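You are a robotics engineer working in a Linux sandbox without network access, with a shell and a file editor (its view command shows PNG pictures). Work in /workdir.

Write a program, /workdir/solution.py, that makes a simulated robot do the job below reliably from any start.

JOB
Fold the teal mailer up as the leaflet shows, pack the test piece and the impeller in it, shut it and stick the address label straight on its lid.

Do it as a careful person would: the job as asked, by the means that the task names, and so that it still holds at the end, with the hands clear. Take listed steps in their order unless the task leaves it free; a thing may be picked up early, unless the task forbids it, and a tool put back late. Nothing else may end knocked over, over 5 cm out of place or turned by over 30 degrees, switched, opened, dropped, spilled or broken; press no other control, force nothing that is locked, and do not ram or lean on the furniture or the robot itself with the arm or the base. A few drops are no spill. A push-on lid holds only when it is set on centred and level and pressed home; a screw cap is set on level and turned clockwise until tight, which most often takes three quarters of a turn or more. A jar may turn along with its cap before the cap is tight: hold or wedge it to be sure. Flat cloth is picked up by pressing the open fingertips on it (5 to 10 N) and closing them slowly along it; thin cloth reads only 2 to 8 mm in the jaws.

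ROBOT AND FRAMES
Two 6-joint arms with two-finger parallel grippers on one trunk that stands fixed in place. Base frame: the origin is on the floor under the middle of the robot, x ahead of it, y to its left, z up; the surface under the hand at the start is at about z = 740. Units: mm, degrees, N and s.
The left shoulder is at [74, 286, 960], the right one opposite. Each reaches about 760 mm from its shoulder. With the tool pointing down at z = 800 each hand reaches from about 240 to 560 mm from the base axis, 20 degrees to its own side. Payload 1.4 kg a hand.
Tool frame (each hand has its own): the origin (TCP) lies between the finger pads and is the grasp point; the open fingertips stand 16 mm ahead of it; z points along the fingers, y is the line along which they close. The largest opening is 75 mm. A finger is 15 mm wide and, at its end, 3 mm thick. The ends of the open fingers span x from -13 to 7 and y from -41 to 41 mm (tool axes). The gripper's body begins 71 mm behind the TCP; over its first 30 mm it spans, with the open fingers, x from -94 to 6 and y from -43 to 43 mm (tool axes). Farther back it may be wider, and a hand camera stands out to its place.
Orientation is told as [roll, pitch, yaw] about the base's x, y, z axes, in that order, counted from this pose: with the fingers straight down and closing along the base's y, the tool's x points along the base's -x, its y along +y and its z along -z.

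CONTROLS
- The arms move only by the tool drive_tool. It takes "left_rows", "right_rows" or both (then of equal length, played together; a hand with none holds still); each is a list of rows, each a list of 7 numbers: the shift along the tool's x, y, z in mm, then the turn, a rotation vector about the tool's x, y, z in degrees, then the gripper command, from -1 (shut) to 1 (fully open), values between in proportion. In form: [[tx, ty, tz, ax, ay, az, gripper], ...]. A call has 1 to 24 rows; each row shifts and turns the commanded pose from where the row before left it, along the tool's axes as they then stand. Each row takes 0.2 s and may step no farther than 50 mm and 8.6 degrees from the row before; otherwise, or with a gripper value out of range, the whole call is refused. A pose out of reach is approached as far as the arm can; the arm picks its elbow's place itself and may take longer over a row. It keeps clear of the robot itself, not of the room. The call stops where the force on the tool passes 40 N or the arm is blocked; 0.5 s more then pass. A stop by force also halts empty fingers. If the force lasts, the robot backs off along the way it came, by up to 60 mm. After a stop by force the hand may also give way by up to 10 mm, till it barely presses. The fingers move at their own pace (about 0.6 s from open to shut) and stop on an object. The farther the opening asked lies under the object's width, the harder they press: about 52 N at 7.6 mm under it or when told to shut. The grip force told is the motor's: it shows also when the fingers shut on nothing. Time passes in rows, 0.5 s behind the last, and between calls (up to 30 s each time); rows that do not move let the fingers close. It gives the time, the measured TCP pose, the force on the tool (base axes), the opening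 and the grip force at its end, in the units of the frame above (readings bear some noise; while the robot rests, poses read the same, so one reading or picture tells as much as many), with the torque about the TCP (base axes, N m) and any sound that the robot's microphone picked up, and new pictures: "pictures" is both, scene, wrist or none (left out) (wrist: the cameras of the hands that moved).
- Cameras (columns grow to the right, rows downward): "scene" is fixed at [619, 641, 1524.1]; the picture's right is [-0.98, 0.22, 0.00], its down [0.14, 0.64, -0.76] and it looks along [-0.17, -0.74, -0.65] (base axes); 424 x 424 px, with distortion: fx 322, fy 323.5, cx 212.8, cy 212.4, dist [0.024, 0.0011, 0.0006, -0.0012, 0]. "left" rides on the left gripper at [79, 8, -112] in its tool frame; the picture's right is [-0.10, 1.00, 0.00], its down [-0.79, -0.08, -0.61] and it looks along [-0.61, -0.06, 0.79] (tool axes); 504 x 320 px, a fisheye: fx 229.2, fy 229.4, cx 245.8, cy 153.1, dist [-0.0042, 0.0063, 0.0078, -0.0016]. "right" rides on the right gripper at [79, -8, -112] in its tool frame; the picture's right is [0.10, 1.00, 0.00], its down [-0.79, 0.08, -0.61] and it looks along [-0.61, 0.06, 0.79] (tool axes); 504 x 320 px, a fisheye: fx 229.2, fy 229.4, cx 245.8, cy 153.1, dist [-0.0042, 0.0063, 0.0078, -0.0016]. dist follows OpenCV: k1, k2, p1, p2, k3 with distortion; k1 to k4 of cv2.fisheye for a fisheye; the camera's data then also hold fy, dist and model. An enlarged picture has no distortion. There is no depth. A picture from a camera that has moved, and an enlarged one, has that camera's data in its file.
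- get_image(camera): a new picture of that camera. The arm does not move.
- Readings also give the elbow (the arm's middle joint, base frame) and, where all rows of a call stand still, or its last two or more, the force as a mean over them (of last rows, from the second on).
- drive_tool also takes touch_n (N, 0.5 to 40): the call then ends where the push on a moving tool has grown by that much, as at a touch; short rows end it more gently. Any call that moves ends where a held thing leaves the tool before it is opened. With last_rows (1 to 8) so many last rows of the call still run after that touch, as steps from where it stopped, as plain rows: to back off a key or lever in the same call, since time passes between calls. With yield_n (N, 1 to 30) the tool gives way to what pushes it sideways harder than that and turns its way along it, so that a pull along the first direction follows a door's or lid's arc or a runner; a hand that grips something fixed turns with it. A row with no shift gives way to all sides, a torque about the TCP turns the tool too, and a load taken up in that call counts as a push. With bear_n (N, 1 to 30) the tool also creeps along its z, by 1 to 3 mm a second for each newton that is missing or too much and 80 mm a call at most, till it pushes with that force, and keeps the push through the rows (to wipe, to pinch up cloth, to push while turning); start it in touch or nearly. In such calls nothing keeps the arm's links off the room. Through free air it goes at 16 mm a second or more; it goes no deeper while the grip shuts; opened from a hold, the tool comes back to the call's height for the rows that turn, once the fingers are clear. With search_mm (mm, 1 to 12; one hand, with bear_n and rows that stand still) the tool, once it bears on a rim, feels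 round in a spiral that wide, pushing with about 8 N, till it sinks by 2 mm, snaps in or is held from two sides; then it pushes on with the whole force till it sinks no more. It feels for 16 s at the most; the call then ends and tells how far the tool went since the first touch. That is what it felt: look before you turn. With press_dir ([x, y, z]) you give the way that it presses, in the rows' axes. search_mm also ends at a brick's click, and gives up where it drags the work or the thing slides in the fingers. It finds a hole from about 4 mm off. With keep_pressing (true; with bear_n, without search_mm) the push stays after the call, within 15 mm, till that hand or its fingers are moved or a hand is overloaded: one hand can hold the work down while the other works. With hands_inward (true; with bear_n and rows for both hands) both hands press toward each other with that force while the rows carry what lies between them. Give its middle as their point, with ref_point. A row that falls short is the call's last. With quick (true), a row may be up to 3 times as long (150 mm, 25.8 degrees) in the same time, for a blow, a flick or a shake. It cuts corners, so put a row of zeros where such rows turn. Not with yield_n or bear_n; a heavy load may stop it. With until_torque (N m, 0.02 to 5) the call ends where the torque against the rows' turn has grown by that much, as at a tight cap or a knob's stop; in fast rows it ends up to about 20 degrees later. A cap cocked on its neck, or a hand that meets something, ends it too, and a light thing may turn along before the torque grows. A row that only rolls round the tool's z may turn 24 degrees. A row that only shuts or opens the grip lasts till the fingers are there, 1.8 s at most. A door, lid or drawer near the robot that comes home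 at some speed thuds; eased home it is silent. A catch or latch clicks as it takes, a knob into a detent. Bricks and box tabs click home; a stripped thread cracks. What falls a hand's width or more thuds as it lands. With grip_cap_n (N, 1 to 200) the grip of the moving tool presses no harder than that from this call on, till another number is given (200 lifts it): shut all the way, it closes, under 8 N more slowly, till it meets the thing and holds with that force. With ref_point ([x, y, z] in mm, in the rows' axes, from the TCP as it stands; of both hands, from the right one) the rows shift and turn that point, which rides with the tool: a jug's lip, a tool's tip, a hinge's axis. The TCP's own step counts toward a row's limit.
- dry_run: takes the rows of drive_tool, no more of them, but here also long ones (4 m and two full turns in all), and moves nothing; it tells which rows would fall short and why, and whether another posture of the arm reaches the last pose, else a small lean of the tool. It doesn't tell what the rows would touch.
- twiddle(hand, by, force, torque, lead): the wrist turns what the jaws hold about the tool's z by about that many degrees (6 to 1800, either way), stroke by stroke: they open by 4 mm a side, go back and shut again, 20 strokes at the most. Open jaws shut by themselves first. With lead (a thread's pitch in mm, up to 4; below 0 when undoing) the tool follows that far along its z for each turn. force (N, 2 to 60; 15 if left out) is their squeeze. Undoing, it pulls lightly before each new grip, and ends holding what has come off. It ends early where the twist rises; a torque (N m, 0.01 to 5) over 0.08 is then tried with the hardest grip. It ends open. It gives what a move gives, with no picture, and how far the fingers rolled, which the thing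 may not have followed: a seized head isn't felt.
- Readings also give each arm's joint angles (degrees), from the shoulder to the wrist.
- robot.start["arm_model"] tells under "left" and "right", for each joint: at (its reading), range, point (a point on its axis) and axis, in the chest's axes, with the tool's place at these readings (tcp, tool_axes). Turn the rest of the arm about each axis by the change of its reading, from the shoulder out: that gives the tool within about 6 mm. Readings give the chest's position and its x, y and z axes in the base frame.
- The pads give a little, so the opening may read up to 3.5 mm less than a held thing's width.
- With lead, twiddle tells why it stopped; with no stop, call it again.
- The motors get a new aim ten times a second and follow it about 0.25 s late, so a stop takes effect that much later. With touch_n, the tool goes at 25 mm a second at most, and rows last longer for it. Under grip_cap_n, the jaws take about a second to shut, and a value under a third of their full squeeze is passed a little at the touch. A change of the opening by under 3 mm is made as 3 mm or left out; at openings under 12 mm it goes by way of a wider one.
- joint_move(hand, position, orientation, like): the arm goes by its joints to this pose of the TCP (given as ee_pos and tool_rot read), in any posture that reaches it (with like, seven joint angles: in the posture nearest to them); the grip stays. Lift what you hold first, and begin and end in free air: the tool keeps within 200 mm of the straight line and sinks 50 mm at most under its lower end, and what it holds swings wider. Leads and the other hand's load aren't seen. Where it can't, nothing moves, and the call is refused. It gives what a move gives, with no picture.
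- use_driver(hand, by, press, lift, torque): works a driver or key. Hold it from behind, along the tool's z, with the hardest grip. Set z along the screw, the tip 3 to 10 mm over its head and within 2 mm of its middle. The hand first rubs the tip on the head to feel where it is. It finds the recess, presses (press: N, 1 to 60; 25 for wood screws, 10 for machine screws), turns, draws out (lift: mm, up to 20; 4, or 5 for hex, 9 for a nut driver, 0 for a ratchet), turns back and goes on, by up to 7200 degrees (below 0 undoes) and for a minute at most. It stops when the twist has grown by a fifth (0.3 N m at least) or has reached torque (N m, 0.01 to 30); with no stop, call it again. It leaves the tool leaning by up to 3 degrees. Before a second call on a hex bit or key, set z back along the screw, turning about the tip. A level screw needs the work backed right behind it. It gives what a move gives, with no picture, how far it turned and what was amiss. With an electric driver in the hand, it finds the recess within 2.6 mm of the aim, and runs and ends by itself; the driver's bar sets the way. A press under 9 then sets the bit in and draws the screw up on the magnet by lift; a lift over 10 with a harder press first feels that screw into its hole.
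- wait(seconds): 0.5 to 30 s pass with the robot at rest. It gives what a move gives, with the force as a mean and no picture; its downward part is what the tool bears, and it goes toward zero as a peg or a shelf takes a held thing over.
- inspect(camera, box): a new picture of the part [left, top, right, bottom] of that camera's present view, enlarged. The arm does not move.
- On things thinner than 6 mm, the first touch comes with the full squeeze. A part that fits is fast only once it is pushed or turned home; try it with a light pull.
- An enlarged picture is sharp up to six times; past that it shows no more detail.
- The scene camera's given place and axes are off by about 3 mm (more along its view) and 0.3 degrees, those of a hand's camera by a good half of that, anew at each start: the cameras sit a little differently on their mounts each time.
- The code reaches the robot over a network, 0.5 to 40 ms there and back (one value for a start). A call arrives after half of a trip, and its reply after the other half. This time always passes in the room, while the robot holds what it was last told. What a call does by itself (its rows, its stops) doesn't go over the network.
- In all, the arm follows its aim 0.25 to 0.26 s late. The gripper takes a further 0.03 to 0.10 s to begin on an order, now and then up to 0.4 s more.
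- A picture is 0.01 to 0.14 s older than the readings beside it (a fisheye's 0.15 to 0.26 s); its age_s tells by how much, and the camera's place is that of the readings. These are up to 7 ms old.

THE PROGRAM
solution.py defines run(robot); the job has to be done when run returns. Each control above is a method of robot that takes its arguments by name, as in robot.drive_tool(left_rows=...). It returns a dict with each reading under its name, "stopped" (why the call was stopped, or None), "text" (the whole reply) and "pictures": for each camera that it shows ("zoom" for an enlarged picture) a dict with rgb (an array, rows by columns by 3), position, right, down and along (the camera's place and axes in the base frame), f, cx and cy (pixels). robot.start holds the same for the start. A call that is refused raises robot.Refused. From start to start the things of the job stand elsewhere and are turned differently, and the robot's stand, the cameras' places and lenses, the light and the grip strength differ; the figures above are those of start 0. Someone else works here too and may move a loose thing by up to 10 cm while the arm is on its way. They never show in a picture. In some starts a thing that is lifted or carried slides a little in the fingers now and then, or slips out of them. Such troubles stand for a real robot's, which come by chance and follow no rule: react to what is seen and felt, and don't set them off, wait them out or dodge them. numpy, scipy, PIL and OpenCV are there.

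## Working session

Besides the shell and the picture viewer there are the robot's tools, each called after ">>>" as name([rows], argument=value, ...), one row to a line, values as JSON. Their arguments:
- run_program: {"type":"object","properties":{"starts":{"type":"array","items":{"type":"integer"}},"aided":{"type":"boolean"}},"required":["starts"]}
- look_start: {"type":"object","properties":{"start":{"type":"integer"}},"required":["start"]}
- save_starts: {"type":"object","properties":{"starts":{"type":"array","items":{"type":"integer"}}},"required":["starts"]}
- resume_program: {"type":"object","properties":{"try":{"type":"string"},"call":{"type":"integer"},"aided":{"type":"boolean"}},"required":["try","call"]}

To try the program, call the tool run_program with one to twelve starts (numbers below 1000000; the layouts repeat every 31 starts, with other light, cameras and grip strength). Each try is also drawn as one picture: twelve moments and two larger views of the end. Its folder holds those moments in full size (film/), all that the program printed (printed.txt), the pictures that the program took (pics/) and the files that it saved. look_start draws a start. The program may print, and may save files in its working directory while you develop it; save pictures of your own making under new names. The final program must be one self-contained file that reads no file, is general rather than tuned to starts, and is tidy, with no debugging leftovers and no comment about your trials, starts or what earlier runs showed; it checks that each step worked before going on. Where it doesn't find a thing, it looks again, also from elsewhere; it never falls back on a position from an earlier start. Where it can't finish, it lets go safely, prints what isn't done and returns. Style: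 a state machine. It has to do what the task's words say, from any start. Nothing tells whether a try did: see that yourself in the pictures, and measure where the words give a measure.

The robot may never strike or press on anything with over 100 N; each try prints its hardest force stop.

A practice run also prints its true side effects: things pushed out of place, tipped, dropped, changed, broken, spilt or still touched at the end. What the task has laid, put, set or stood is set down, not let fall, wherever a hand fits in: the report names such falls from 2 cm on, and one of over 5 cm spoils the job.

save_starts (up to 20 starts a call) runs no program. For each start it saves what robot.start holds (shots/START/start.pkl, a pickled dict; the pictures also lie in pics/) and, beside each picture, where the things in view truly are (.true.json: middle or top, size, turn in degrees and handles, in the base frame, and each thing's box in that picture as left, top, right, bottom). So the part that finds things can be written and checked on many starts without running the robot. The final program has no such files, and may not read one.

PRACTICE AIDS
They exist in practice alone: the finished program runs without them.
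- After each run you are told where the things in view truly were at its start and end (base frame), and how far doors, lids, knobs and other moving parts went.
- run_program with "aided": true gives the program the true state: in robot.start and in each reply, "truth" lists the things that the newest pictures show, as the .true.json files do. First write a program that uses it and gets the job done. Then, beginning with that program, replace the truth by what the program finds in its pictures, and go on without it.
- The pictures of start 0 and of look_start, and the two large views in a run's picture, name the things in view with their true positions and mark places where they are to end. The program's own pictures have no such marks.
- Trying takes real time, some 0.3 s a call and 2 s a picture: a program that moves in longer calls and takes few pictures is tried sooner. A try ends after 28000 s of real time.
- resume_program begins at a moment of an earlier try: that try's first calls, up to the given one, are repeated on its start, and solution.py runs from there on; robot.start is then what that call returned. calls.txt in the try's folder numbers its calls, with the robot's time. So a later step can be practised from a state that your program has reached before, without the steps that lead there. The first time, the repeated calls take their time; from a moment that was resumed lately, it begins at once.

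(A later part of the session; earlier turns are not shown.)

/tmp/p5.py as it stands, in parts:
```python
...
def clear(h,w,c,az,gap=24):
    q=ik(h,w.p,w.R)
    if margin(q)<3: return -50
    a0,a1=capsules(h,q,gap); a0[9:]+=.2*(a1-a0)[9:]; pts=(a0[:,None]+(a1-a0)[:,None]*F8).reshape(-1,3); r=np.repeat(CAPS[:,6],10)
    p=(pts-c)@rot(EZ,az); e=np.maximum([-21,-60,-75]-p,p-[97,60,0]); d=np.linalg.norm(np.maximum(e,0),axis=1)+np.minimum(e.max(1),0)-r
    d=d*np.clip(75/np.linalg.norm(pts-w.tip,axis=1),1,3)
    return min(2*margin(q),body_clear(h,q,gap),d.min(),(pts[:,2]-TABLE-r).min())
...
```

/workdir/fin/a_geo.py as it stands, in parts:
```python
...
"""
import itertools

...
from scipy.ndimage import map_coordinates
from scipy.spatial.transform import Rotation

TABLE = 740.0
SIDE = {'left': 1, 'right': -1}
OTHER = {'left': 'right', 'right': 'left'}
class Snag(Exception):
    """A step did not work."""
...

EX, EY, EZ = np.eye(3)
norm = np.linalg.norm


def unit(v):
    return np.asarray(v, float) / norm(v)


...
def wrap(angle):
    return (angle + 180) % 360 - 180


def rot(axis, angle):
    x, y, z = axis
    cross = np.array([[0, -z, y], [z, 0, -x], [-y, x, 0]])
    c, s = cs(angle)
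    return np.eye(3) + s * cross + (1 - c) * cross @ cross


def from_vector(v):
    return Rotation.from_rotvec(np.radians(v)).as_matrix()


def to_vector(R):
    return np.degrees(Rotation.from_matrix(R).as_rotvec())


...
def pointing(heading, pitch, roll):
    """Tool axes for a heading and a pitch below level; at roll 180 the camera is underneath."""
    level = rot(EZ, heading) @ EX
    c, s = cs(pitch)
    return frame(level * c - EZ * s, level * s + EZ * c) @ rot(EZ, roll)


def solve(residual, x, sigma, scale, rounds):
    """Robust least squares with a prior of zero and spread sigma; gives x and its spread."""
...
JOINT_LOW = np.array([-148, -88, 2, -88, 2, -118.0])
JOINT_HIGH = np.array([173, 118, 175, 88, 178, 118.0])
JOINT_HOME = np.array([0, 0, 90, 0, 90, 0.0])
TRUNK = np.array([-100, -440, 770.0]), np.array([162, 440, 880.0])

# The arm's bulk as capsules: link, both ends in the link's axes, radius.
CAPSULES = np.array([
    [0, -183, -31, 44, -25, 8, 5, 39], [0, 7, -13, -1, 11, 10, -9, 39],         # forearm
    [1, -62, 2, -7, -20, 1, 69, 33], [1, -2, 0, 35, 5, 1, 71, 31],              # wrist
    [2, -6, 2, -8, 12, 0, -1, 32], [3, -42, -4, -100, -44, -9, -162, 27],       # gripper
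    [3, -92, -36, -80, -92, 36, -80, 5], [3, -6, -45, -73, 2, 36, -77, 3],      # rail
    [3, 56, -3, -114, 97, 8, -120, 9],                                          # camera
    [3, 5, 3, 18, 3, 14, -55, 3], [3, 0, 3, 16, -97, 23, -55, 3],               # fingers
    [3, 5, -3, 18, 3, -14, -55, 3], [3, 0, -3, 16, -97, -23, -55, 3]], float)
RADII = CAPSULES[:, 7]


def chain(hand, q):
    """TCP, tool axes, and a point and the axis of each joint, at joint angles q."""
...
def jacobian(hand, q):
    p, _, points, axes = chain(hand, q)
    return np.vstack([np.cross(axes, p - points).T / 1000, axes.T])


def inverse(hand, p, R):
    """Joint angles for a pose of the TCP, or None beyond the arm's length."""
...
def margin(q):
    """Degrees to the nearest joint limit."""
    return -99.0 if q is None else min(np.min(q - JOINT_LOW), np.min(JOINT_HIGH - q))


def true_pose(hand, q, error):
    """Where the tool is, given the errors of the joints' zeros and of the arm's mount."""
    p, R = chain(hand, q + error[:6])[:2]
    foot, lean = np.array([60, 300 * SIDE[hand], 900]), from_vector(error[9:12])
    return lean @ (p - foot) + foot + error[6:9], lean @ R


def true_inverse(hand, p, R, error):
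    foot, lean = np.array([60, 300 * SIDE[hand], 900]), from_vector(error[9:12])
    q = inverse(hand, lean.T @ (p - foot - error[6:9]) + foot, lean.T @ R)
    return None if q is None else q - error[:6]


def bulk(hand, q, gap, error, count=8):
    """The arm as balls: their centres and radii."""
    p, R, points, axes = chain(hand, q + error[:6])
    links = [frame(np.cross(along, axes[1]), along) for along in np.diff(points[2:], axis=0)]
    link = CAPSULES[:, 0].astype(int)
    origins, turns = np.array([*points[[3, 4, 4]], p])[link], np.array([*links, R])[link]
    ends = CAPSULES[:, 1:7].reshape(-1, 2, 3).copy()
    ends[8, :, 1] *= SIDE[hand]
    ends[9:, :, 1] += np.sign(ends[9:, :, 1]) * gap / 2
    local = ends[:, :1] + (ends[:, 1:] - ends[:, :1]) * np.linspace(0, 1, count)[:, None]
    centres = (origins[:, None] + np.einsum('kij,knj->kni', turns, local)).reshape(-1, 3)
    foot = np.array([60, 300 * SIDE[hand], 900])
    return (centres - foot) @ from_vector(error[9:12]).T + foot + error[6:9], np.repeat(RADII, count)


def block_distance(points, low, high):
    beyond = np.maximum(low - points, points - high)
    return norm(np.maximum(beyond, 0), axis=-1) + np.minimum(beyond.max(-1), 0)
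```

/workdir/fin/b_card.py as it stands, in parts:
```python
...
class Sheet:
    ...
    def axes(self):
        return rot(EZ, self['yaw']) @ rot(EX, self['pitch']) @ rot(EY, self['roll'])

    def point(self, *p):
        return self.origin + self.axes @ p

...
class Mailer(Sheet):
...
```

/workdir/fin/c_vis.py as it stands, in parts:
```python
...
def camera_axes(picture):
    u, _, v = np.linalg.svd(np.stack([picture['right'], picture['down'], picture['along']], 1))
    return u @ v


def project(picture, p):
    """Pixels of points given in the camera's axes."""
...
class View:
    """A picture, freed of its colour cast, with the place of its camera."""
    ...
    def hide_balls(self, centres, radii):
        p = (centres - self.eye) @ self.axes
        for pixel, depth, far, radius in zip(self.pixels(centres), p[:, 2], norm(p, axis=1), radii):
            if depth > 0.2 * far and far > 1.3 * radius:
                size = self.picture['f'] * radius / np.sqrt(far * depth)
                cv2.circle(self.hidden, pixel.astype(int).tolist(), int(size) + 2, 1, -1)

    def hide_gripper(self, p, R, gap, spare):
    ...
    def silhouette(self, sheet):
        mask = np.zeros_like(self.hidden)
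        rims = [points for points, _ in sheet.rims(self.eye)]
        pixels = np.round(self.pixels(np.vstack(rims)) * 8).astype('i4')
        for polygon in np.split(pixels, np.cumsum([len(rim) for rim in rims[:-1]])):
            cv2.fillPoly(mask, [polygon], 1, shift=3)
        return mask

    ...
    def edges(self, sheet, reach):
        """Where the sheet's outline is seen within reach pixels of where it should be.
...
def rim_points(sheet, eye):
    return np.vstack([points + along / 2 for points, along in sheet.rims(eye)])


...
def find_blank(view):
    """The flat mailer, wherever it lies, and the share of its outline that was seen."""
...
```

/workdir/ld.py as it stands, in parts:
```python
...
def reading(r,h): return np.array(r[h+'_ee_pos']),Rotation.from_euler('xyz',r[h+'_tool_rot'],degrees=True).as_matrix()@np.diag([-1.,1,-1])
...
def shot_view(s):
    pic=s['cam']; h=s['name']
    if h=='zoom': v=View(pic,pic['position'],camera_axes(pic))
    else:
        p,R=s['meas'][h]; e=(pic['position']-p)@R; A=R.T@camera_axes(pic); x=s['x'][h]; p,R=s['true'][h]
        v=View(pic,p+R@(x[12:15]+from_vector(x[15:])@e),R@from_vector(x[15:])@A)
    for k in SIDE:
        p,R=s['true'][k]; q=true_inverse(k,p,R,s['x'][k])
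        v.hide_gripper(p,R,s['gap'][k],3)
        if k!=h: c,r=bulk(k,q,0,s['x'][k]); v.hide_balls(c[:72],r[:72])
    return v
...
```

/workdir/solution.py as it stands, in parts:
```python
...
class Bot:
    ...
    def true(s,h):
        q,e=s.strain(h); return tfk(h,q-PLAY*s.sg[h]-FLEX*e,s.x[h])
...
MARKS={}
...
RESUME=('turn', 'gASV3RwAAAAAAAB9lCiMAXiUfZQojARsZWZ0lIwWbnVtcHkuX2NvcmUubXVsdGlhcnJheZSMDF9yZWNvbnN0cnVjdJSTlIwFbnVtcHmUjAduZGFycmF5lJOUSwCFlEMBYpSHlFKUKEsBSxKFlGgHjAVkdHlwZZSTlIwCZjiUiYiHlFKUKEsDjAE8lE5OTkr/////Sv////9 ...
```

View /workdir/pics/m.png

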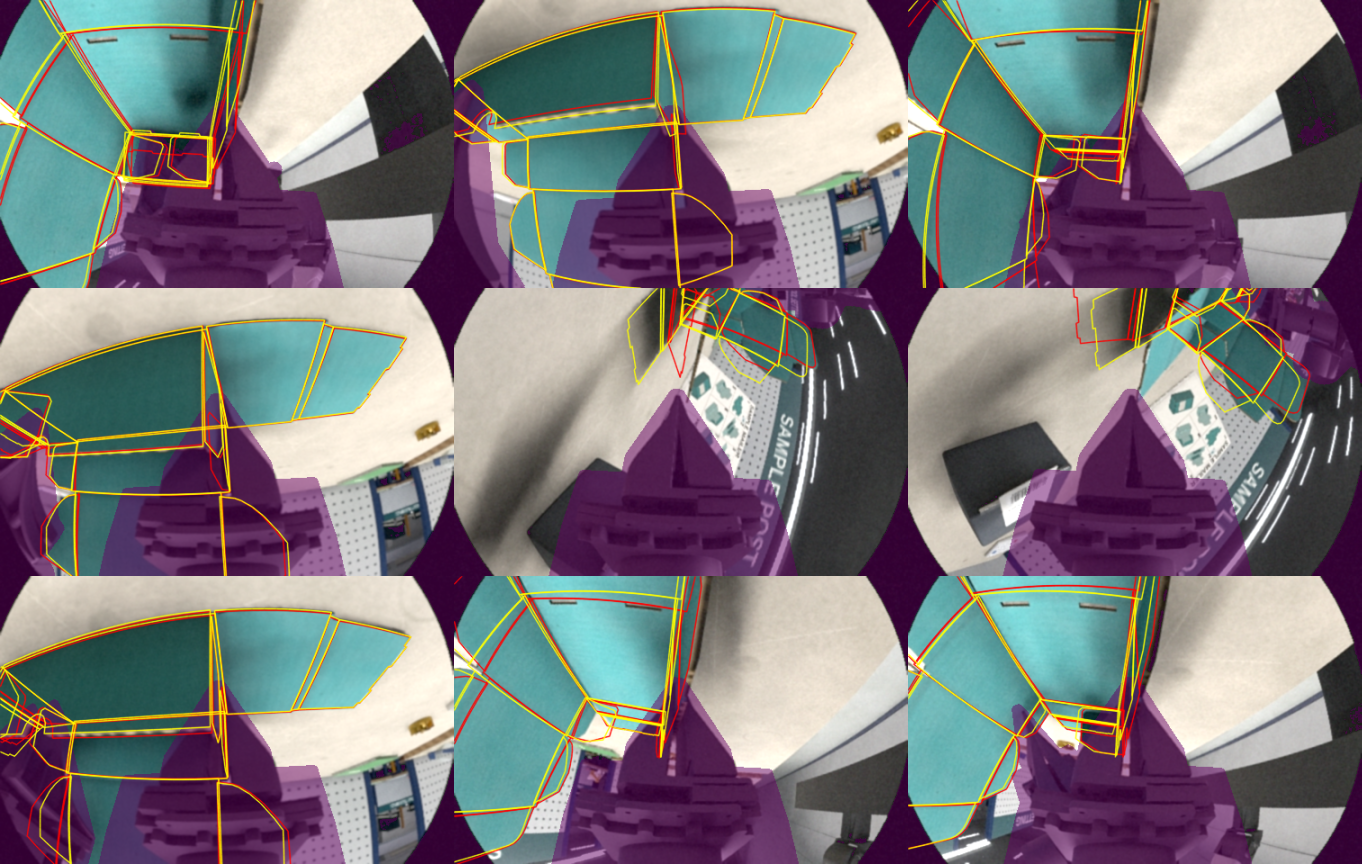

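```bash
cd /workdir && python3 - <<'E'
s=open('fin/a_geo.py').read()
a=s.index("CAPSULES = np.array(["); b=s.index("RADII =")
s=s[:a]+'''CAPSULES = np.array([
    [0, -250, 0, 0, 0, 0, 0, 44],                                               # upper arm
    [1, -183, -31, 44, -25, 8, 5, 39], [1, 7, -13, -1, 11, 10, -9, 39],         # forearm
    [2, -62, 2, -7, -20, 1, 69, 33], [2, -2, 0, 35, 5, 1, 71, 31],              # wrist
    [3, -6, 2, -8, 12, 0, -1, 32], [4, -42, -4, -100, -44, -9, -162, 27],       # gripper
    [4, -92, -36, -80, -92, 36, -80, 5], [4, -6, -45, -73, 2, 36, -77, 3],      # rail
    [4, 56, -3, -114, 97, 8, -120, 9],                                          # camera
    [4, 4, 3, 14, 3, 14, -55, 3], [4, -2, 3, 14, -97, 23, -55, 3],              # fingers
    [4, 4, -3, 14, 3, -14, -55, 3], [4, -2, -3, 14, -97, -23, -55, 3]], float)
'''+s[b:]
s=s.replace("np.diff(points[2:], axis=0)","np.diff(points[1:], axis=0)").replace("points[[3, 4, 4]]","points[[2, 3, 4, 4]]").replace("ends[8, :, 1] *=","ends[9, :, 1] *=").replace("ends[9:, :, 1] += np.sign(ends[9:, :, 1])","ends[10:, :, 1] += np.sign(ends[10:, :, 1])")
s=s[:s.index("def block_distance")]+'''class Block:
    """An upright block between two corners, given in axes turned by yaw about a place."""

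    def __init__(self, low, high, place=NOUGHT, yaw=0):
        self.low, self.high, self.place, self.yaw = np.array(low), np.array(high), place, yaw

    def distance(self, points):
        p = (points - self.place) @ rot(EZ, self.yaw)
        beyond = np.maximum(self.low - p, p - self.high)
        return norm(np.maximum(beyond, 0), axis=-1) + np.minimum(beyond.max(-1), 0)


ROOM = [Block((-100, -440, 770), (162, 440, 880)),          # the robot's trunk
        Block((0, -2000, 0), (2000, 2000, TABLE)),          # the table
        Block((750, -2000, 0), (2000, 2000, 2000))]         # what stands at its back


'''
s=s.replace("TRUNK = np.array([-100, -440, 770.0]), np.array([162, 440, 880.0])\n","").replace("EX, EY, EZ = np.eye(3)\n","EX, EY, EZ = np.eye(3)\nNOUGHT = np.zeros(3)\n")
open('fin/a_geo.py','w').write(s)
s=open('ld.py').read().replace("c[:72],r[:72]","c[:80],r[:80]"); open('ld.py','w').write(s)
E
cat > fin/d_mot.py <<'E'
# ------------------------------------------------------------------ motion

STIFFNESS = np.array([80, 80, 80, 10, 10, 10.0])            # N m per radian
FRICTION = np.array([0.25, 0.85, 0.55, 0.6, 0.6, 0.36])     # how far a moving joint trails its aim
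PLAY = np.array([0.15, 0.05, 0, 0.03, 0.05, 0.03])
FLEX = np.array([0.15, 0.06, 0.1, 0.06, 0.075, 0.09])       # share of a joint's give that its motor misses
GAZE = unit([-0.28, 0, 1])                                  # middle of a hand camera's free view, in tool axes


class Way:
    """Where the tool's point 'at' is to be, with the opening of the jaws and the load to exert there."""

    def __init__(self, tip, R, gap=None, force=NOUGHT, at=(1, 0, 16), torque=NOUGHT):
        self.tip, self.R, self.gap, self.force, self.at, self.torque = tip, R, gap, force, np.array(at), torque
        self.p = tip - R @ at

    def but(self, shift=0, **changes):
        kept = dict(tip=self.tip + shift, R=self.R, force=self.force, at=self.at, torque=self.torque)
        return Way(**{**kept, **changes})

    def free(self, shift=0, gap=None):
        return Way(self.tip + shift, self.R, gap, at=self.at)

    def back(self, distance, gap=None):
        return self.free(-distance * self.R[:, 2], gap)

    def jaws(self, gap, rows=3):
        """Stay here while the jaws go to that opening."""
        return [self.but(gap=gap)] * rows

    def toward(self, goal, share):
        start = self.p + self.R @ goal.at
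        return Way(start + (goal.tip - start) * share,
                   self.R @ from_vector(to_vector(self.R.T @ goal.R) * share), at=goal.at)

    def wrench(self):
        return np.r_[self.force, np.cross(self.R @ self.at, self.force) / 1000 + self.torque]


def finger(R, direction, gap):
    """The tip of the finger that lies toward that direction, in tool axes."""
    return 1, np.sign(np.dot(R[:, 1], direction)) * gap / 2, 16


class Arm:
    """One arm's readings, its last command, and a model of its soft joints."""

    def __init__(self, name, start):
        self.name, self.error, self.slip = name, np.zeros(18), np.zeros(6)
        self.read(start)
        self.halt()
        self.gap, self.load = min(self.opening, 75), np.zeros((0, 4))
        picture, (p, R) = start['pictures'][name], self.reading
        self.eye, self.eye_axes = (picture['position'] - p) @ R, R.T @ camera_axes(picture)

    def read(self, reply):
        turn = Rotation.from_euler('xyz', reply[self.name + '_tool_rot'], degrees=True).as_matrix()
        self.reading = np.array(reply[self.name + '_ee_pos']), turn * [-1, 1, -1]
        self.opening = reply[self.name + '_finger_gap']

    def halt(self):
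        self.command = self.reading
        self.way = Way(*self.pose(), at=NOUGHT)

    def strain(self):
        """The motors' angles, and how far they fall short of their aim beyond friction."""
        q = inverse(self.name, *self.reading)
        return q, inverse(self.name, *self.command) - q - FRICTION * self.slip

    def angles(self):
        q, short = self.strain()
        return q - PLAY * self.slip - FLEX * short

    def pose(self):
        return true_pose(self.name, self.angles(), self.error)

    def tip(self):
        p, R = self.pose()
        return p + R @ self.way.at

    def camera(self, q, error):
        p, R = true_pose(self.name, q, error)
        turn = R @ from_vector(error[15:])
        return p + R @ error[12:15] + turn @ self.eye, turn @ self.eye_axes

    def tip_jacobian(self):
        J = jacobian(self.name, self.strain()[0])
        return J[:3] + np.cross(J[3:].T, self.reading[1] @ self.way.at / 1000).T

    def push(self):
        """The force that the fingertip exerts."""
        return np.linalg.lstsq(self.tip_jacobian().T / (STIFFNESS * np.radians(FRICTION))[:, None],
                               self.strain()[1] / FRICTION, rcond=None)[0]

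    def give(self, direction):
        """By how many mm the fingertip yields to each newton along that direction."""
        return 1000 * np.sum((direction @ self.tip_jacobian()) ** 2 * (1 + FLEX) / STIFFNESS)

    def ease(self, way):
        return margin(true_inverse(self.name, way.p, way.R, self.error))

    def joints(self, way):
        """Joint angles for a way point; near a limit of the wrist the tool leans and its tip stays."""
        R = way.R
        for _ in range(8):
            q = true_inverse(self.name, way.tip - R @ way.at, R, self.error)
            if q is None or margin(q) > 3:
                break
            R = true_pose(self.name, np.clip(q, JOINT_LOW + 4, JOINT_HIGH - 4), self.error)[1]
        if margin(q) < 0.5 or norm(to_vector(R.T @ way.R)) > 20:
            raise Snag(f'the {self.name} hand cannot reach {way.tip.round()}')
        return q

    def balls(self, q, gap):
        """Centres and radii of the arm and of what it carries."""
        centres, radii = bulk(self.name, q, gap, self.error)
        if len(self.load):
            p, R = true_pose(self.name, q, self.error)
            return np.vstack([centres, self.load[:, :3] @ R.T + p]), np.r_[radii, self.load[:, 3]]
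        return centres, radii

    def rows(self, steps):
        """Rows that lead the joints through (angles, wrench, gap) steps, allowing for friction and give."""
        rows, before = [], self.angles_wanted
        for q, wrench, gap in steps:
            self.slip = np.clip(self.slip + (q - before) / 0.15, -1, 1)
            lead = np.degrees(jacobian(self.name, q).T @ wrench / STIFFNESS) * (1 + FLEX)
            aim = np.clip(q + (FRICTION + PLAY) * self.slip + lead, JOINT_LOW + 0.5, JOINT_HIGH - 0.5)
            (p, R), (next_p, next_R) = self.command, chain(self.name, aim)[:2]
            shift, turn = (next_p - p) @ R, to_vector(R.T @ next_R)
            share = 1 / max(1, norm(shift) / 49.9, norm(turn) / 8.55)
            rows.append([*map(float, np.r_[shift, turn] * share), float(gap / 37.5 - 1)])
            self.command, before = (p + R @ shift * share, R @ from_vector(turn * share)), q
        self.angles_wanted = before
        return rows


class Rig:
    """Moves both arms and takes pictures; things holds what the arms have to keep clear of."""

    def __init__(self, robot):
        self.robot, self.arms = robot, {hand: Arm(hand, robot.start) for hand in SIDE}
        self.scene = {key: value for key, value in robot.start['pictures']['scene'].items() if key != 'rgb'}
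        self.scene_error, self.things, self.spare, self.heard = np.zeros(6), {}, 45, ''
        self.chance = np.random.default_rng(0)

    def call(self, name, **arguments):
        try:
            reply = getattr(self.robot, name)(**arguments)
        except self.robot.Refused as refusal:
            for arm in self.arms.values():
                arm.halt()
            raise Snag(f'{name} was refused: {refusal}')
        if 'left_ee_pos' in reply:
            for arm in self.arms.values():
                arm.read(reply)
        self.heard += str(reply.get('heard', ''))
        return reply

    def wait(self, seconds):
        self.call('wait', seconds=seconds)

    def play(self, steps, **options):
        done, count = 0, len(next(iter(steps.values())))
        while done < count:
            reply = self.call('drive_tool', **options, **{
                hand + '_rows': self.arms[hand].rows(steps[hand][done:done + 24]) for hand in steps})
            trouble = reply['stopped'] or ' '.join(str(reply[key]) for key in reply if 'reach' in key)
            if 'left the tool' in trouble:
                for hand in steps:
                    self.arms[hand].command = self.arms[hand].reading
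                done += int(trouble.split('row ')[1].split()[0]) - 1
            elif trouble:
                for hand in steps:
                    self.arms[hand].halt()
                raise Snag(trouble)
            else:
                done += 24

    def go(self, paths, step=20, turn=5, **options):
        """Move each hand straight from way point to way point; the hands pass theirs together."""
        ways = {hand: self.arms[hand].way for hand in paths}
        gaps = {hand: self.arms[hand].gap for hand in paths}
        steps = {hand: [] for hand in paths}
        for i in range(max(map(len, paths.values()))):
            legs = {hand: (ways[hand], path[min(i, len(path) - 1)]) for hand, path in paths.items()}
            count = int(0.99 + max(max(0.1, norm(b.p - a.p) / step, norm(to_vector(a.R.T @ b.R)) / turn
                                       + norm(b.force - a.force) / 5 + norm(b.torque - a.torque))
                                   for a, b in legs.values()))
            for hand, (a, b) in legs.items():
                ways[hand], gaps[hand] = b, gaps[hand] if b.gap is None else b.gap
                steps[hand] += [(self.arms[hand].joints(a.toward(b, share)),
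                                 a.wrench() * (1 - share) + b.wrench() * share, gaps[hand])
                                for share in np.arange(1, count + 1) / count]
        for hand in paths:
            arm = self.arms[hand]
            arm.angles_wanted, arm.way, arm.gap = arm.joints(arm.way), ways[hand], gaps[hand]
        self.play(steps, **options)

    def press_on(self, hand, direction, goal, limit):
        """Raise the push along direction, up to limit, till the fingertip has come as far as goal."""
        arm = self.arms[hand]
        for _ in range(3):
            short, push = direction @ (goal - arm.tip()), direction @ arm.way.force
            if short < 0.7 or push > limit - 0.5:
                break
            more = min(1.2 * short / arm.give(direction), limit - push)
            self.go({hand: [arm.way.but(force=arm.way.force + more * direction)]})

    def clearances(self, hand, postures, gap, ignore=()):
        """For each posture, the distance to the nearest thing; also the centres of the arm's balls."""
        arm, other = self.arms[hand], self.arms[OTHER[hand]]
        centres, radii = (np.array(v) for v in zip(*(arm.balls(q, gap) for q in postures)))
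        points, (others, sizes) = centres.reshape(-1, 3), other.balls(other.angles(), other.gap)
        things = ROOM + [thing for name, thing in self.things.items() if name not in ignore]
        nearest = np.min([(cdist(points, others) - sizes).min(1)] + [thing.distance(points) for thing in things], 0)
        return (nearest.reshape(radii.shape) - radii)[:, 3:].min(1), centres

    def clearance(self, hand, way, ignore=()):
        """The room round a hand at that way point; below 0 if it is blocked or out of reach."""
        arm = self.arms[hand]
        if arm.ease(way) < 3:
            return -99
        return self.clearances(hand, [arm.joints(way)], arm.gap if way.gap is None else way.gap, ignore)[0][0]

    def route(self, hand, start, goal, gap):
        """Postures, a row apart, that lead from start to goal clear of everything."""
        ends, places = self.clearances(hand, [start, goal], gap)
        best, best_slack = None, -np.inf
        for attempt in range(120):
            size = attempt ** 0.5
            detour = size * (self.chance.normal(size=(2, 6)) * [2, 2, 2, 3, 3, 3] + [0, -2.5, -1.5, 2, 0, 0])
            corners = [start, *np.clip([start, goal] + detour, JOINT_LOW + 5, JOINT_HIGH - 5), goal]
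            postures = []
            for a, b in zip(corners, corners[1:]) if attempt else [(start, goal)]:
                poses = [chain(hand, q) for q in np.linspace(a, b, 5)]
                rows = 4 * max(max(norm(v[0] - u[0]) / 45, norm(to_vector(u[1].T @ v[1])) / 7.5)
                               for u, v in zip(poses, poses[1:]))
                postures += [*np.linspace(a, b, int(rows) + 2)[1:], b]
            room, centres = self.clearances(hand, postures, gap)
            away = norm(centres[:, None] - places, axis=-1)[..., -32:].mean(-1)
            slack = np.min(room - np.minimum(self.spare, (ends - 1 + 0.15 * away).min(1)))
            if slack > best_slack:
                best, best_slack = postures[:-1], slack
            if slack >= 0:
                break
        if best_slack < -0.6 * self.spare:
            raise Snag(f'the {hand} arm finds no free way')
        return best

    def travel(self, hand, way):
        """Go to a way point through free air."""
        arm = self.arms[hand]
        start, gap = arm.joints(arm.way), arm.gap if way.gap is None else way.gap
        postures = self.route(hand, start, arm.joints(way), max(gap, arm.gap))
        arm.angles_wanted, arm.way, arm.gap = start, way, gap
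        self.play({hand: [(q, np.zeros(6), gap) for q in postures]})

    def viewing(self, hand, target, R, distance):
        """The way point from which the hand's camera has target in the middle of its free view."""
        return Way(target - distance * R @ GAZE, R, at=self.arms[hand].eye)

    def face(self, hand, target, heading, pitch, distance):
        """Bring a hand's camera to look at target, as nearly along heading and pitch as it can."""
        arm, wanted = self.arms[hand], pointing(heading, pitch, 0)[:, 2]
        here, options = arm.angles(), []
        for turn, tilt, roll, far in itertools.product(
                range(-75, 76, 15), range(-30, 31, 15), range(0, 360, 45), (distance, distance + 70)):
            way = self.viewing(hand, target, pointing(heading + turn, pitch + tilt, roll), far)
            q = true_inverse(hand, way.p, way.R, arm.error)
            if margin(q) > 6:
                cost = 60 * norm(way.R @ GAZE - wanted) + 0.1 * abs(q - here).max() + 0.15 * far
                options.append((cost, len(options), way))
        for _, _, way in sorted(options):
            if self.clearance(hand, way) > self.spare + 10:
                return self.travel(hand, way)
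        raise Snag(f'the {hand} camera finds no place to look from')

    def scene_camera(self, picture, error):
        return picture['position'] + error[:3], from_vector(error[3:]) @ camera_axes(picture)

    def view(self, camera, target=None, radius=290):
        """A new picture; that of the scene camera is enlarged round target, if one is given."""
        if target is None or camera != 'scene':
            picture = self.call('get_image', camera=camera)['pictures'][camera]
        else:
            p = (target - self.scene['position']) @ camera_axes(self.scene)
            half = np.clip(self.scene['f'] * radius / p[2], 36, 211)
            centre = np.clip(project(self.scene, p), half, 2 * self.scene['cx'] - half - 4)
            box = np.r_[centre - half, centre + half].astype(int).tolist()
            picture = self.call('inspect', camera='scene', box=box)['pictures']['zoom']
        own = self.arms.get(camera)
        view = View(picture, *(own.camera(own.angles(), own.error) if own else
                               self.scene_camera(picture, self.scene_error)))
        for arm in self.arms.values():
            view.hide_gripper(*arm.pose(), arm.opening, 3)
            if arm is not own:
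                centres, radii = arm.balls(arm.angles(), arm.opening)
                view.hide_balls(centres[:80], radii[:80])
        return view


E
sed -i 's/^from scipy.spatial.transform import Rotation/from scipy.spatial.distance import cdist\nfrom scipy.spatial.transform import Rotation/' fin/a_geo.py
grep -n "reach" runs/*/printed.txt | head -5; grep -h -o "stopped.\{0,120\}" runs/0[345]*/calls.txt | sort | uniq -c | sort -rn | head; ls runs/059_start22; head -5 runs/059_start22/calls.txt; grep -h "left the tool" runs/*/printed.txt | head -3; grep -h ODD runs/05*/printed.txt | head
```

```text
runs/006_start24/printed.txt:69:right hand would fall short: row 1 (row 1: joint 4 at its end (1 is at the shoulder); short by 439.0 mm and 0.0 degrees; no clear posture reaches the last pose from here)
runs/012_start22/printed.txt:16:SHORT left hand out of reach, approached as far as the arm can row 4 (row 4: the arm would meet the other arm; short by 4.0 mm and 0.0 degrees)
runs/012_start22/printed.txt:19:SHORT left hand out of reach, approached as far as the arm can row 1 (row 1: the arm would meet the other arm; short by 6.0 mm and 1.0 degrees)
runs/012_start22/printed.txt:22:SHORT left hand out of reach, approached as far as the arm can row 1 (row 1: the arm would meet the other arm; short by 5.0 mm and 0.0 degrees)
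runs/013_start10/printed.txt:24:SHORT left hand out of reach, approached as far as the arm can row 7 (row 7: the arm would meet the robot's body; short by 8.0 mm and 0.0 degrees)
calls.txt
film
film.png
marks.pkl
pics
printed.txt
shots.pkl
solution.py
1 1.6 s drive_tool
2 4.2 s drive_tool
3 7.0 s drive_tool
4 9.4 s drive_tool
5 11.6 s drive_tool
RuntimeError: ['stopped in row 4 (right hand): the held thing left the tool; the commanded pose is now the measured one']
  ODD {"left joints allow a turn about the tool's z of": [30.0, -90.0], 'stopped in row 4 (left hand)': 'the held thing left the tool; the commanded pose is
  ( ['stopped in row 4 (left hand): the held thing left the tool; the commanded pose is now the measured one'] )
  ODD {'heard': 'click, click'}
  ODD {'heard': 'click, click'}
  ODD {'3.54 times; it has an f, cx and cy of its own': ''}
  ODD {'3.54 times; it has an f, cx and cy of its own': ''}
  ODD {'2.14 times; it has an f, cx and cy of its own': ''}
  ODD {'stops so far': '1, the hardest at 40 N'}
  ODD {'3.54 times; it has an f, cx and cy of its own': ''}
```

```bash
cd /workdir && cat > fin/e_cal.py <<'E'
# ------------------------------------------------------------- calibration

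# Spread of an arm's errors: its joints' zeros, shift and lean of its mount, shift and lean of its camera.
ARM_SPREAD = [0.5, 0.7, 0.7, 3, 2, 2, 15, 5, 5, 0.6, 1, 0.4, 1.5, 1.5, 2, 0.15, 0.15, 0.15]
SCENE_SPREAD = [4, 4, 4, 0.3, 0.3, 0.3]
BLANK_MIDDLE = (0, 45, 0)


class Sighting:
    """The flat mailer's outline in one picture; camera gives the camera's place for a set of errors."""

    def __init__(self, view, blank, camera):
        self.picture, self.camera = view.picture, camera
        blank, _, _ = fit(blank, [view], dict(x=25, y=25, yaw=6, z=12))
        blank, _, self.seen = fit(blank, [view], dict(x=10, y=10, z=10, yaw=3, pitch=4, roll=4), search=False)
        index, self.pixels, self.normals, _ = view.edges(blank, 2)
        self.points = (rim_points(blank, view.eye)[index] - blank.origin) @ blank.axes

    def misses(self, blank, error):
        eye, axes = self.camera(error)
        pixels = project(self.picture, (self.points @ blank.axes.T + blank.origin - eye) @ axes)
        return np.sum((pixels - self.pixels) * self.normals, 1)


def calibration_ways(rig, hand, blank, count=13):
    """Poses, as unlike each other as can be, from which a hand's camera sees the flat mailer."""
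    arm, found = rig.arms[hand], []
    for _ in range(4000):
        R = pointing(*rig.chance.uniform((-65 - 45 * SIDE[hand], 40, 0), (65 - 45 * SIDE[hand], 95, 360)))
        target = blank.point(*BLANK_MIDDLE) + rig.chance.uniform(-60, 60, 3) * [1, 1, 0]
        way = rig.viewing(hand, target, R, rig.chance.uniform(270, 420))
        q = true_inverse(hand, way.p, R, arm.error)
        if margin(q) > 10 and q[2] > 25 and way.p[2] > TABLE + 130 and rig.clearance(hand, way) > 60:
            found.append((q, way))
            if len(found) == 150:
                break
    if len(found) < count:
        raise Snag(f'the {hand} camera cannot be brought to the mailer')
    postures = np.array([q for q, _ in found]) * [1, 1, 1, 1, 1, 0.5]
    chosen = [0]
    while len(chosen) < count:
        chosen.append(np.argmax(cdist(postures, postures[chosen]).min(1)))
    here, ways = arm.angles(), []
    while chosen:
        nearest = min(chosen, key=lambda i: abs(found[i][0] - here).max())
        chosen.remove(nearest)
        here = found[nearest][0]
        ways.append(found[nearest][1])
    return ways


def calibrate(rig, blank, pictures, scene_view):
    """Find the errors of the arms and cameras from (angles, view) pairs for each hand.

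    Gives the flat mailer's place and the typical miss that is left, in pixels.
    """
    sightings = {'scene': [Sighting(scene_view, blank, lambda error: rig.scene_camera(scene_view.picture, error))]}
    errors = {'scene': np.zeros(6)}
    for hand, arm in rig.arms.items():
        sightings[hand], errors[hand] = [], np.zeros(18)
        for q, view in pictures[hand]:
            view.eye, view.axes = arm.camera(q, errors[hand])
            sighting = Sighting(view, blank, functools.partial(arm.camera, q))
            if sighting.seen > 0.6 and len(sighting.points) > 60:
                sightings[hand].append(sighting)
                errors[hand], _ = solve(lambda error: np.concatenate([s.misses(blank, error) for s in sightings[hand]]),
                                        errors[hand], ARM_SPREAD, 3, 3)
        if len(sightings[hand]) < 8:
            raise Snag(f'the {hand} camera saw the mailer too seldom')

    def laid(x):
        return blank.but(x=blank['x'] + x[0], y=blank['y'] + x[1], yaw=blank['yaw'] + x[2])

    def misses(x):
        return np.concatenate([sighting.misses(laid(x), error) for camera, error in
                               zip(sightings, np.split(x[3:], [6, 24])) for sighting in sightings[camera]])

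    x, _ = solve(misses, np.concatenate([NOUGHT, *errors.values()]), [20, 20, 3] + SCENE_SPREAD + ARM_SPREAD * 2, 1, 5)
    rig.scene_error, rig.arms['left'].error, rig.arms['right'].error = np.split(x[3:], [6, 24])
    for arm in rig.arms.values():
        arm.way = Way(*arm.pose(), at=NOUGHT)
    return laid(x), np.median(abs(misses(x)))


E
sed -i 's/^import itertools/import functools\nimport itertools/' fin/a_geo.py
cat > fin/h_job.py <<'E'
# ----------------------------------------------------------------- the job

class Job(Rig):
    """Each state does one step and checks it."""

    @property
    def mailer(self):
        return self.things['mailer']

    @mailer.setter
    def mailer(self, mailer):
        self.things['mailer'] = mailer

    def aside(self, hand):
        s = SIDE[hand]
        self.travel(hand, Way(np.array([320, 400 * s, 970]), pointing(0, 80, 180)))

    def spot_blank(self):
        """The flat mailer as the scene camera shows it, and the enlarged view."""
        blank, seen = find_blank(self.view('scene'))
        if seen < 0.4:
            for hand in SIDE:
                self.travel(hand, Way(np.array([250, 300 * SIDE[hand], 1100]), pointing(0, 70, 180)))
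            blank, seen = find_blank(self.view('scene'))
        if seen < 0.4:
            raise Snag('the flat mailer is not to be seen')
        view = self.view('scene', blank.point(*BLANK_MIDDLE))
        return fit(blank, [view], dict(x=5, y=5, yaw=2))[0], view

    def calibrate(self):
        """Learn from pictures of the flat mailer where the tools and cameras truly are."""
        self.mailer, scene_view = self.spot_blank()
        pictures = {hand: [] for hand in SIDE}
        self.aside('right')
        for hand in SIDE:
            for way in calibration_ways(self, hand, self.mailer):
                self.travel(hand, way)
                self.wait(0.5)
                pictures[hand].append((self.arms[hand].angles(), self.view(hand)))
            self.aside(hand)
        blank, _ = self.spot_blank()
        if norm(blank.point(0, 280, 0) - self.mailer.point(0, 280, 0)) + norm(blank.origin - self.mailer.origin) > 12:
            raise Snag('the mailer was moved')
        self.mailer, miss = calibrate(self, self.mailer, pictures, scene_view)
        if miss > 1.5:
            raise Snag('the pictures do not agree')
        self.spare = 20

    def collect(self):
        for hand, spots in (('left', [(420, 250, 0, 75, 380), (330, 250, -20, 80, 330), (520, 300, 0, 65, 330)]), ('right', [(400, -350, 0, 75, 380), (380, -300, 30, 80, 350)])):
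            for x, y, heading, pitch, d in spots:
                self.face(hand, np.array([x, y, TABLE]), heading, pitch, d); self.wait(.5); self.view(hand)
            for name in (('test piece', 'impeller') if hand == 'left' else ('address label',)):
                if name in TRUTH:
                    for heading in (-30, 30):
                        self.face(hand, np.array(TRUTH[name]['centre']), heading, 70, 230); self.wait(.5); self.view(hand)
            self.aside(hand)


E
cat > fin/y_run.py <<'E'
STATES = {'calibrate': ('collect', 'calibrate'), 'collect': (None, None)}


def run(robot):
    job, state = Job(robot), 'calibrate'
    machine(job, state)


def machine(job, state):
    tries = dict.fromkeys(STATES, 0)
    while state:
        following, fallback = STATES[state]
        try:
            getattr(job, state)()
            state = following
        except Snag as snag:
            print(f'{state}: {snag}')
            tries[state] += 1
            state = fallback if tries[state] < 3 else None
E
cat > dev_tail.py <<'E'


# ================= development harness =================
import pickle,base64,traceback,time,zlib,sys
np.set_printoptions(precision=1,suppress=True,linewidth=220)
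TRUE={'front':'front wall','back':'back wall','lid':'lid','flap':'tuck flap'}
for _n,_s in (('+','right '),('-','left ')):
    TRUE.update({k+_n:_s+v for k,v in {'front ear':'front ear','back ear':'back ear','outer':'outer wall','top':'wall top','inner':'inner wall','wing':'lid wing'}.items()})
TRUTH={}; FRESH=set(); SHOTS=[]; MARKS={}; LOG=[]; D=dict(calls=0,t=0,state='')
def log(*a): LOG.append(f"[{D['calls']} {D['t']:.0f}s] "+' '.join(str(x) for x in a))
_print=print
def print(*a): log('PRINT',*a); _print(*a)
def _note(r):
    for t in r.get('truth') or []: k=t['name'].replace('teal mailer ',''); TRUTH[k]=t; FRESH.add(k)
_call=Rig.call
def call(self,name,**k):
    D['calls']+=1
    if name=='drive_tool': FRESH.clear()
    r=_call(self,name,**k); _note(r); D['t']=r.get('time_s',D['t'])
    if r.get('heard'): log('heard',r['heard'])
    if r.get('stopped'): log('STOP',r['stopped'])
    return r
Rig.call=call
_view=Rig.view
def view(self,camera,*a,**k):
    v=_view(self,camera,*a,**k); v.n=len(SHOTS)
    SHOTS.append(dict(pic={**v.picture,'rgb':cv2.imencode('.png',v.picture['rgb'])[1]},eye=v.eye,axes=v.axes,hidden=cv2.imencode('.png',v.hidden)[1],name=camera,state=D['state'],call=D['calls'],truth={k:TRUTH[k] for k in FRESH},
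        q={h:a.angles() for h,a in self.arms.items()},pose={h:a.pose() for h,a in self.arms.items()},gap={h:a.opening for h,a in self.arms.items()},mailer=self.things['mailer'].state if 'mailer' in self.things else None))
    return v
Rig.view=view
def truth_line(m):
    t=TRUTH.get('teal mailer'); out=''
    if t and 'teal mailer' in FRESH: out=f"box {t['centre'][0]:.0f},{t['centre'][1]:.0f},{t['yaw']:.0f} tilt {t['tilt']} err {m['x']-t['centre'][0]:.1f},{m['y']-t['centre'][1]:.1f},{wrap(m['yaw']-t['yaw']):.1f} "
    return out+' '.join(f"{k.replace(' ear','E').replace('ront','').replace('ack','')}={m[k]:.0f}"+(f"/{TRUTH[v]['now']:.0f}" if v in FRESH else '') for k,v in TRUE.items() if abs(m[k])>2.5 or (v in FRESH and abs(TRUTH[v]['now'])>2.5))
def show(job,hand,tag=''):
    a=job.arms[hand]; m=job.mailer; M=m.axes; p=a.tip()
    log('   ',tag,hand[0],'tip',(p-m.origin)@M,'err',(p-a.way.tip)@M,'push',a.push()@M,'gap',a.opening)
def _wrap(name):
    f=getattr(Job,name)
    def g(self,*a,**k):
        if D['state']: return f(self,*a,**k)
        if name==STOP: raise KeyboardInterrupt
        D['state']=name; key=name+''.join(str(x) for x in a); MARKS.setdefault(key,pickle.dumps((D['calls'],a,{k:v for k,v in self.__dict__.items() if k!='robot'}))); log('==',key); t=time.process_time()
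        try: return f(self,*a,**k)
        finally:
            D['state']=''
            if 'mailer' in self.things: log('   end',f'cpu {time.process_time()-t:.0f}',truth_line(self.mailer))
    setattr(Job,name,g)
for _n in {s[0] if isinstance(s,tuple) else s for s in STATES}: _wrap(_n)
import types
_m=types.ModuleType('devsol'); sys.modules['devsol']=_m
for _c in [c for c in list(globals().values()) if isinstance(c,type) and c.__module__==Rig.__module__]: _c.__module__='devsol'; setattr(_m,_c.__name__,_c)
_run=run
def run(robot):
    _note(robot.start)
    try:
        if RESUME:
            key,blobs=RESUME; D['t']=robot.start['time_s']
            here=np.r_[robot.start['left_ee_pos'],robot.start['right_ee_pos']]
            calls,a,d=min((pickle.loads(zlib.decompress(base64.b64decode(b))) for b in blobs),key=lambda x:norm(np.r_[x[2]['arms']['left'].reading[0],x[2]['arms']['right'].reading[0]]-here))
            job=Job.__new__(Job); job.__dict__.update(d); job.robot=robot; D['calls']=calls; name=key.rstrip('-1234567890')
            machine(job,(name,*a) if (name,*a) in STATES else name)
        else: _run(robot)
    except KeyboardInterrupt: pass
    except Exception: print(traceback.format_exc()[-600:])
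    open('log.txt','w').write('\n'.join(LOG)+'\n'); pickle.dump(MARKS,open('marks.pkl','wb')); pickle.dump(SHOTS,open('shots.pkl','wb'))
E
cat > mk.py <<'E'
"""mk.py [final | stop=STATE] [RUN[,RUN]:STATE]"""
import sys,glob,pickle,base64,zlib
src=''.join(open(f).read() for f in sorted(glob.glob('/workdir/fin/[a-y]_*.py')))
stop=None; res=None
def build(stop,res): return src+f'\nSTOP={stop!r}\nRESUME={res!r}\n'+open('/workdir/dev_tail.py').read()
if 'final' in sys.argv: out=src
else:
    exec(compile(build(None,None),'solution.py','exec'),{'__name__':'sol'})
    for a in sys.argv[1:]:
        if a.startswith('stop='): stop=a[5:]
        else:
            runs,key=a.split(':'); res=(key,[])
            for run in runs.split(','):
                d=sorted(glob.glob(f'/workdir/runs/{run}_*'))[0]; blob=pickle.load(open(d+'/marks.pkl','rb'))[key]
                res[1].append(base64.b64encode(zlib.compress(blob)).decode()); print('resume',d.split('/')[-1],'call',pickle.loads(blob)[0])
    out=build(stop,res)
compile(out,'solution.py','exec'); open('/workdir/solution.py','w').write(out); print(len(out.split('\n')),'lines')
E
cat > fk.py <<'E'
"""A fake robot: perfect kinematics, drawn pictures of the mailer as the program believes it to be."""
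import pickle,glob,json,numpy as np,cv2,sys,time
G={'__name__':'sol'}; exec(compile(open('/workdir/solution.py').read(),'solution.py','exec'),G); globals().update({k:v for k,v in G.items() if not k.startswith('__')})
class Fake:
    class Refused(Exception): pass
    def __init__(s,n):
        s.start=pickle.load(open(f'/workdir/shots/{n}/start.pkl','rb')); s.start['truth']=sum([json.load(open(f))['things'] for f in glob.glob(f'/workdir/shots/{n}/pics/*.true.json')],[])
        s.r={k:v for k,v in s.start.items() if k!='truth'}; s.r['stopped']=None; s.t=0
        t=[t for t in s.start['truth'] if t['name']=='teal mailer'][0]; s.m=Mailer(x=t['centre'][0],y=t['centre'][1],yaw=t['yaw'])
        s.mount={h:Arm(h,s.start) for h in SIDE}
    def pose(s,h): return np.array(s.r[h+'_ee_pos']),Rotation.from_euler('xyz',s.r[h+'_tool_rot'],degrees=True).as_matrix()*[-1,1,-1]
    def drive_tool(s,**k):
        s.r=dict(s.r); s.t+=.5+.2*len(k.get('left_rows') or k['right_rows']); s.r['time_s']=s.t
        for h in SIDE:
            p,R=s.pose(h)
            for w in k.get(h+'_rows',[]):
                assert norm(w[:3])<=50 and norm(w[3:6])<=8.6 and -1<=w[6]<=1
                p,R=p+R@w[:3],R@from_vector(w[3:6]); s.r[h+'_finger_gap']=(w[6]+1)*37.5
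            s.r[h+'_ee_pos'],s.r[h+'_tool_rot']=p,Rotation.from_matrix(R*[-1,1,-1]).as_euler('xyz',degrees=True)
        return s.r
    def wait(s,seconds): s.t+=seconds; return s.r
    def draw(s,cam):
        pic=dict(s.start['pictures'][cam]); eye,axes=pic['position'],camera_axes(pic)
        if cam!='scene': p,R=s.pose(cam); eye,axes=p+R@s.mount[cam].eye,R@s.mount[cam].eye_axes
        pic['rgb']=np.full_like(pic['rgb'],(190,178,160)); pic['rgb'][View(pic,eye,axes).silhouette(s.m)>0]=(40,140,140); return pic
    def get_image(s,camera): return {'pictures':{camera:s.draw(camera)}}
    def inspect(s,camera,box): return {'pictures':{'zoom':s.draw(camera)}}
if __name__=='__main__':
    import os; os.makedirs('/tmp/fk',exist_ok=True); os.chdir('/tmp/fk')
    t=time.time(); F=Fake(int(sys.argv[1])); run(F); G['_print']('\n'.join(LOG[-40:]),'\nrobot',F.t,'cpu',time.time()-t)
E
python3 mk.py && python3 fk.py 0
```

```text
1035 lines
[0 0s] == calibrate
[86 78s]    end cpu 33 
[86 78s] == collect
[121 105s]    end cpu 5  
robot 104.8 cpu 37.840598344802856
```

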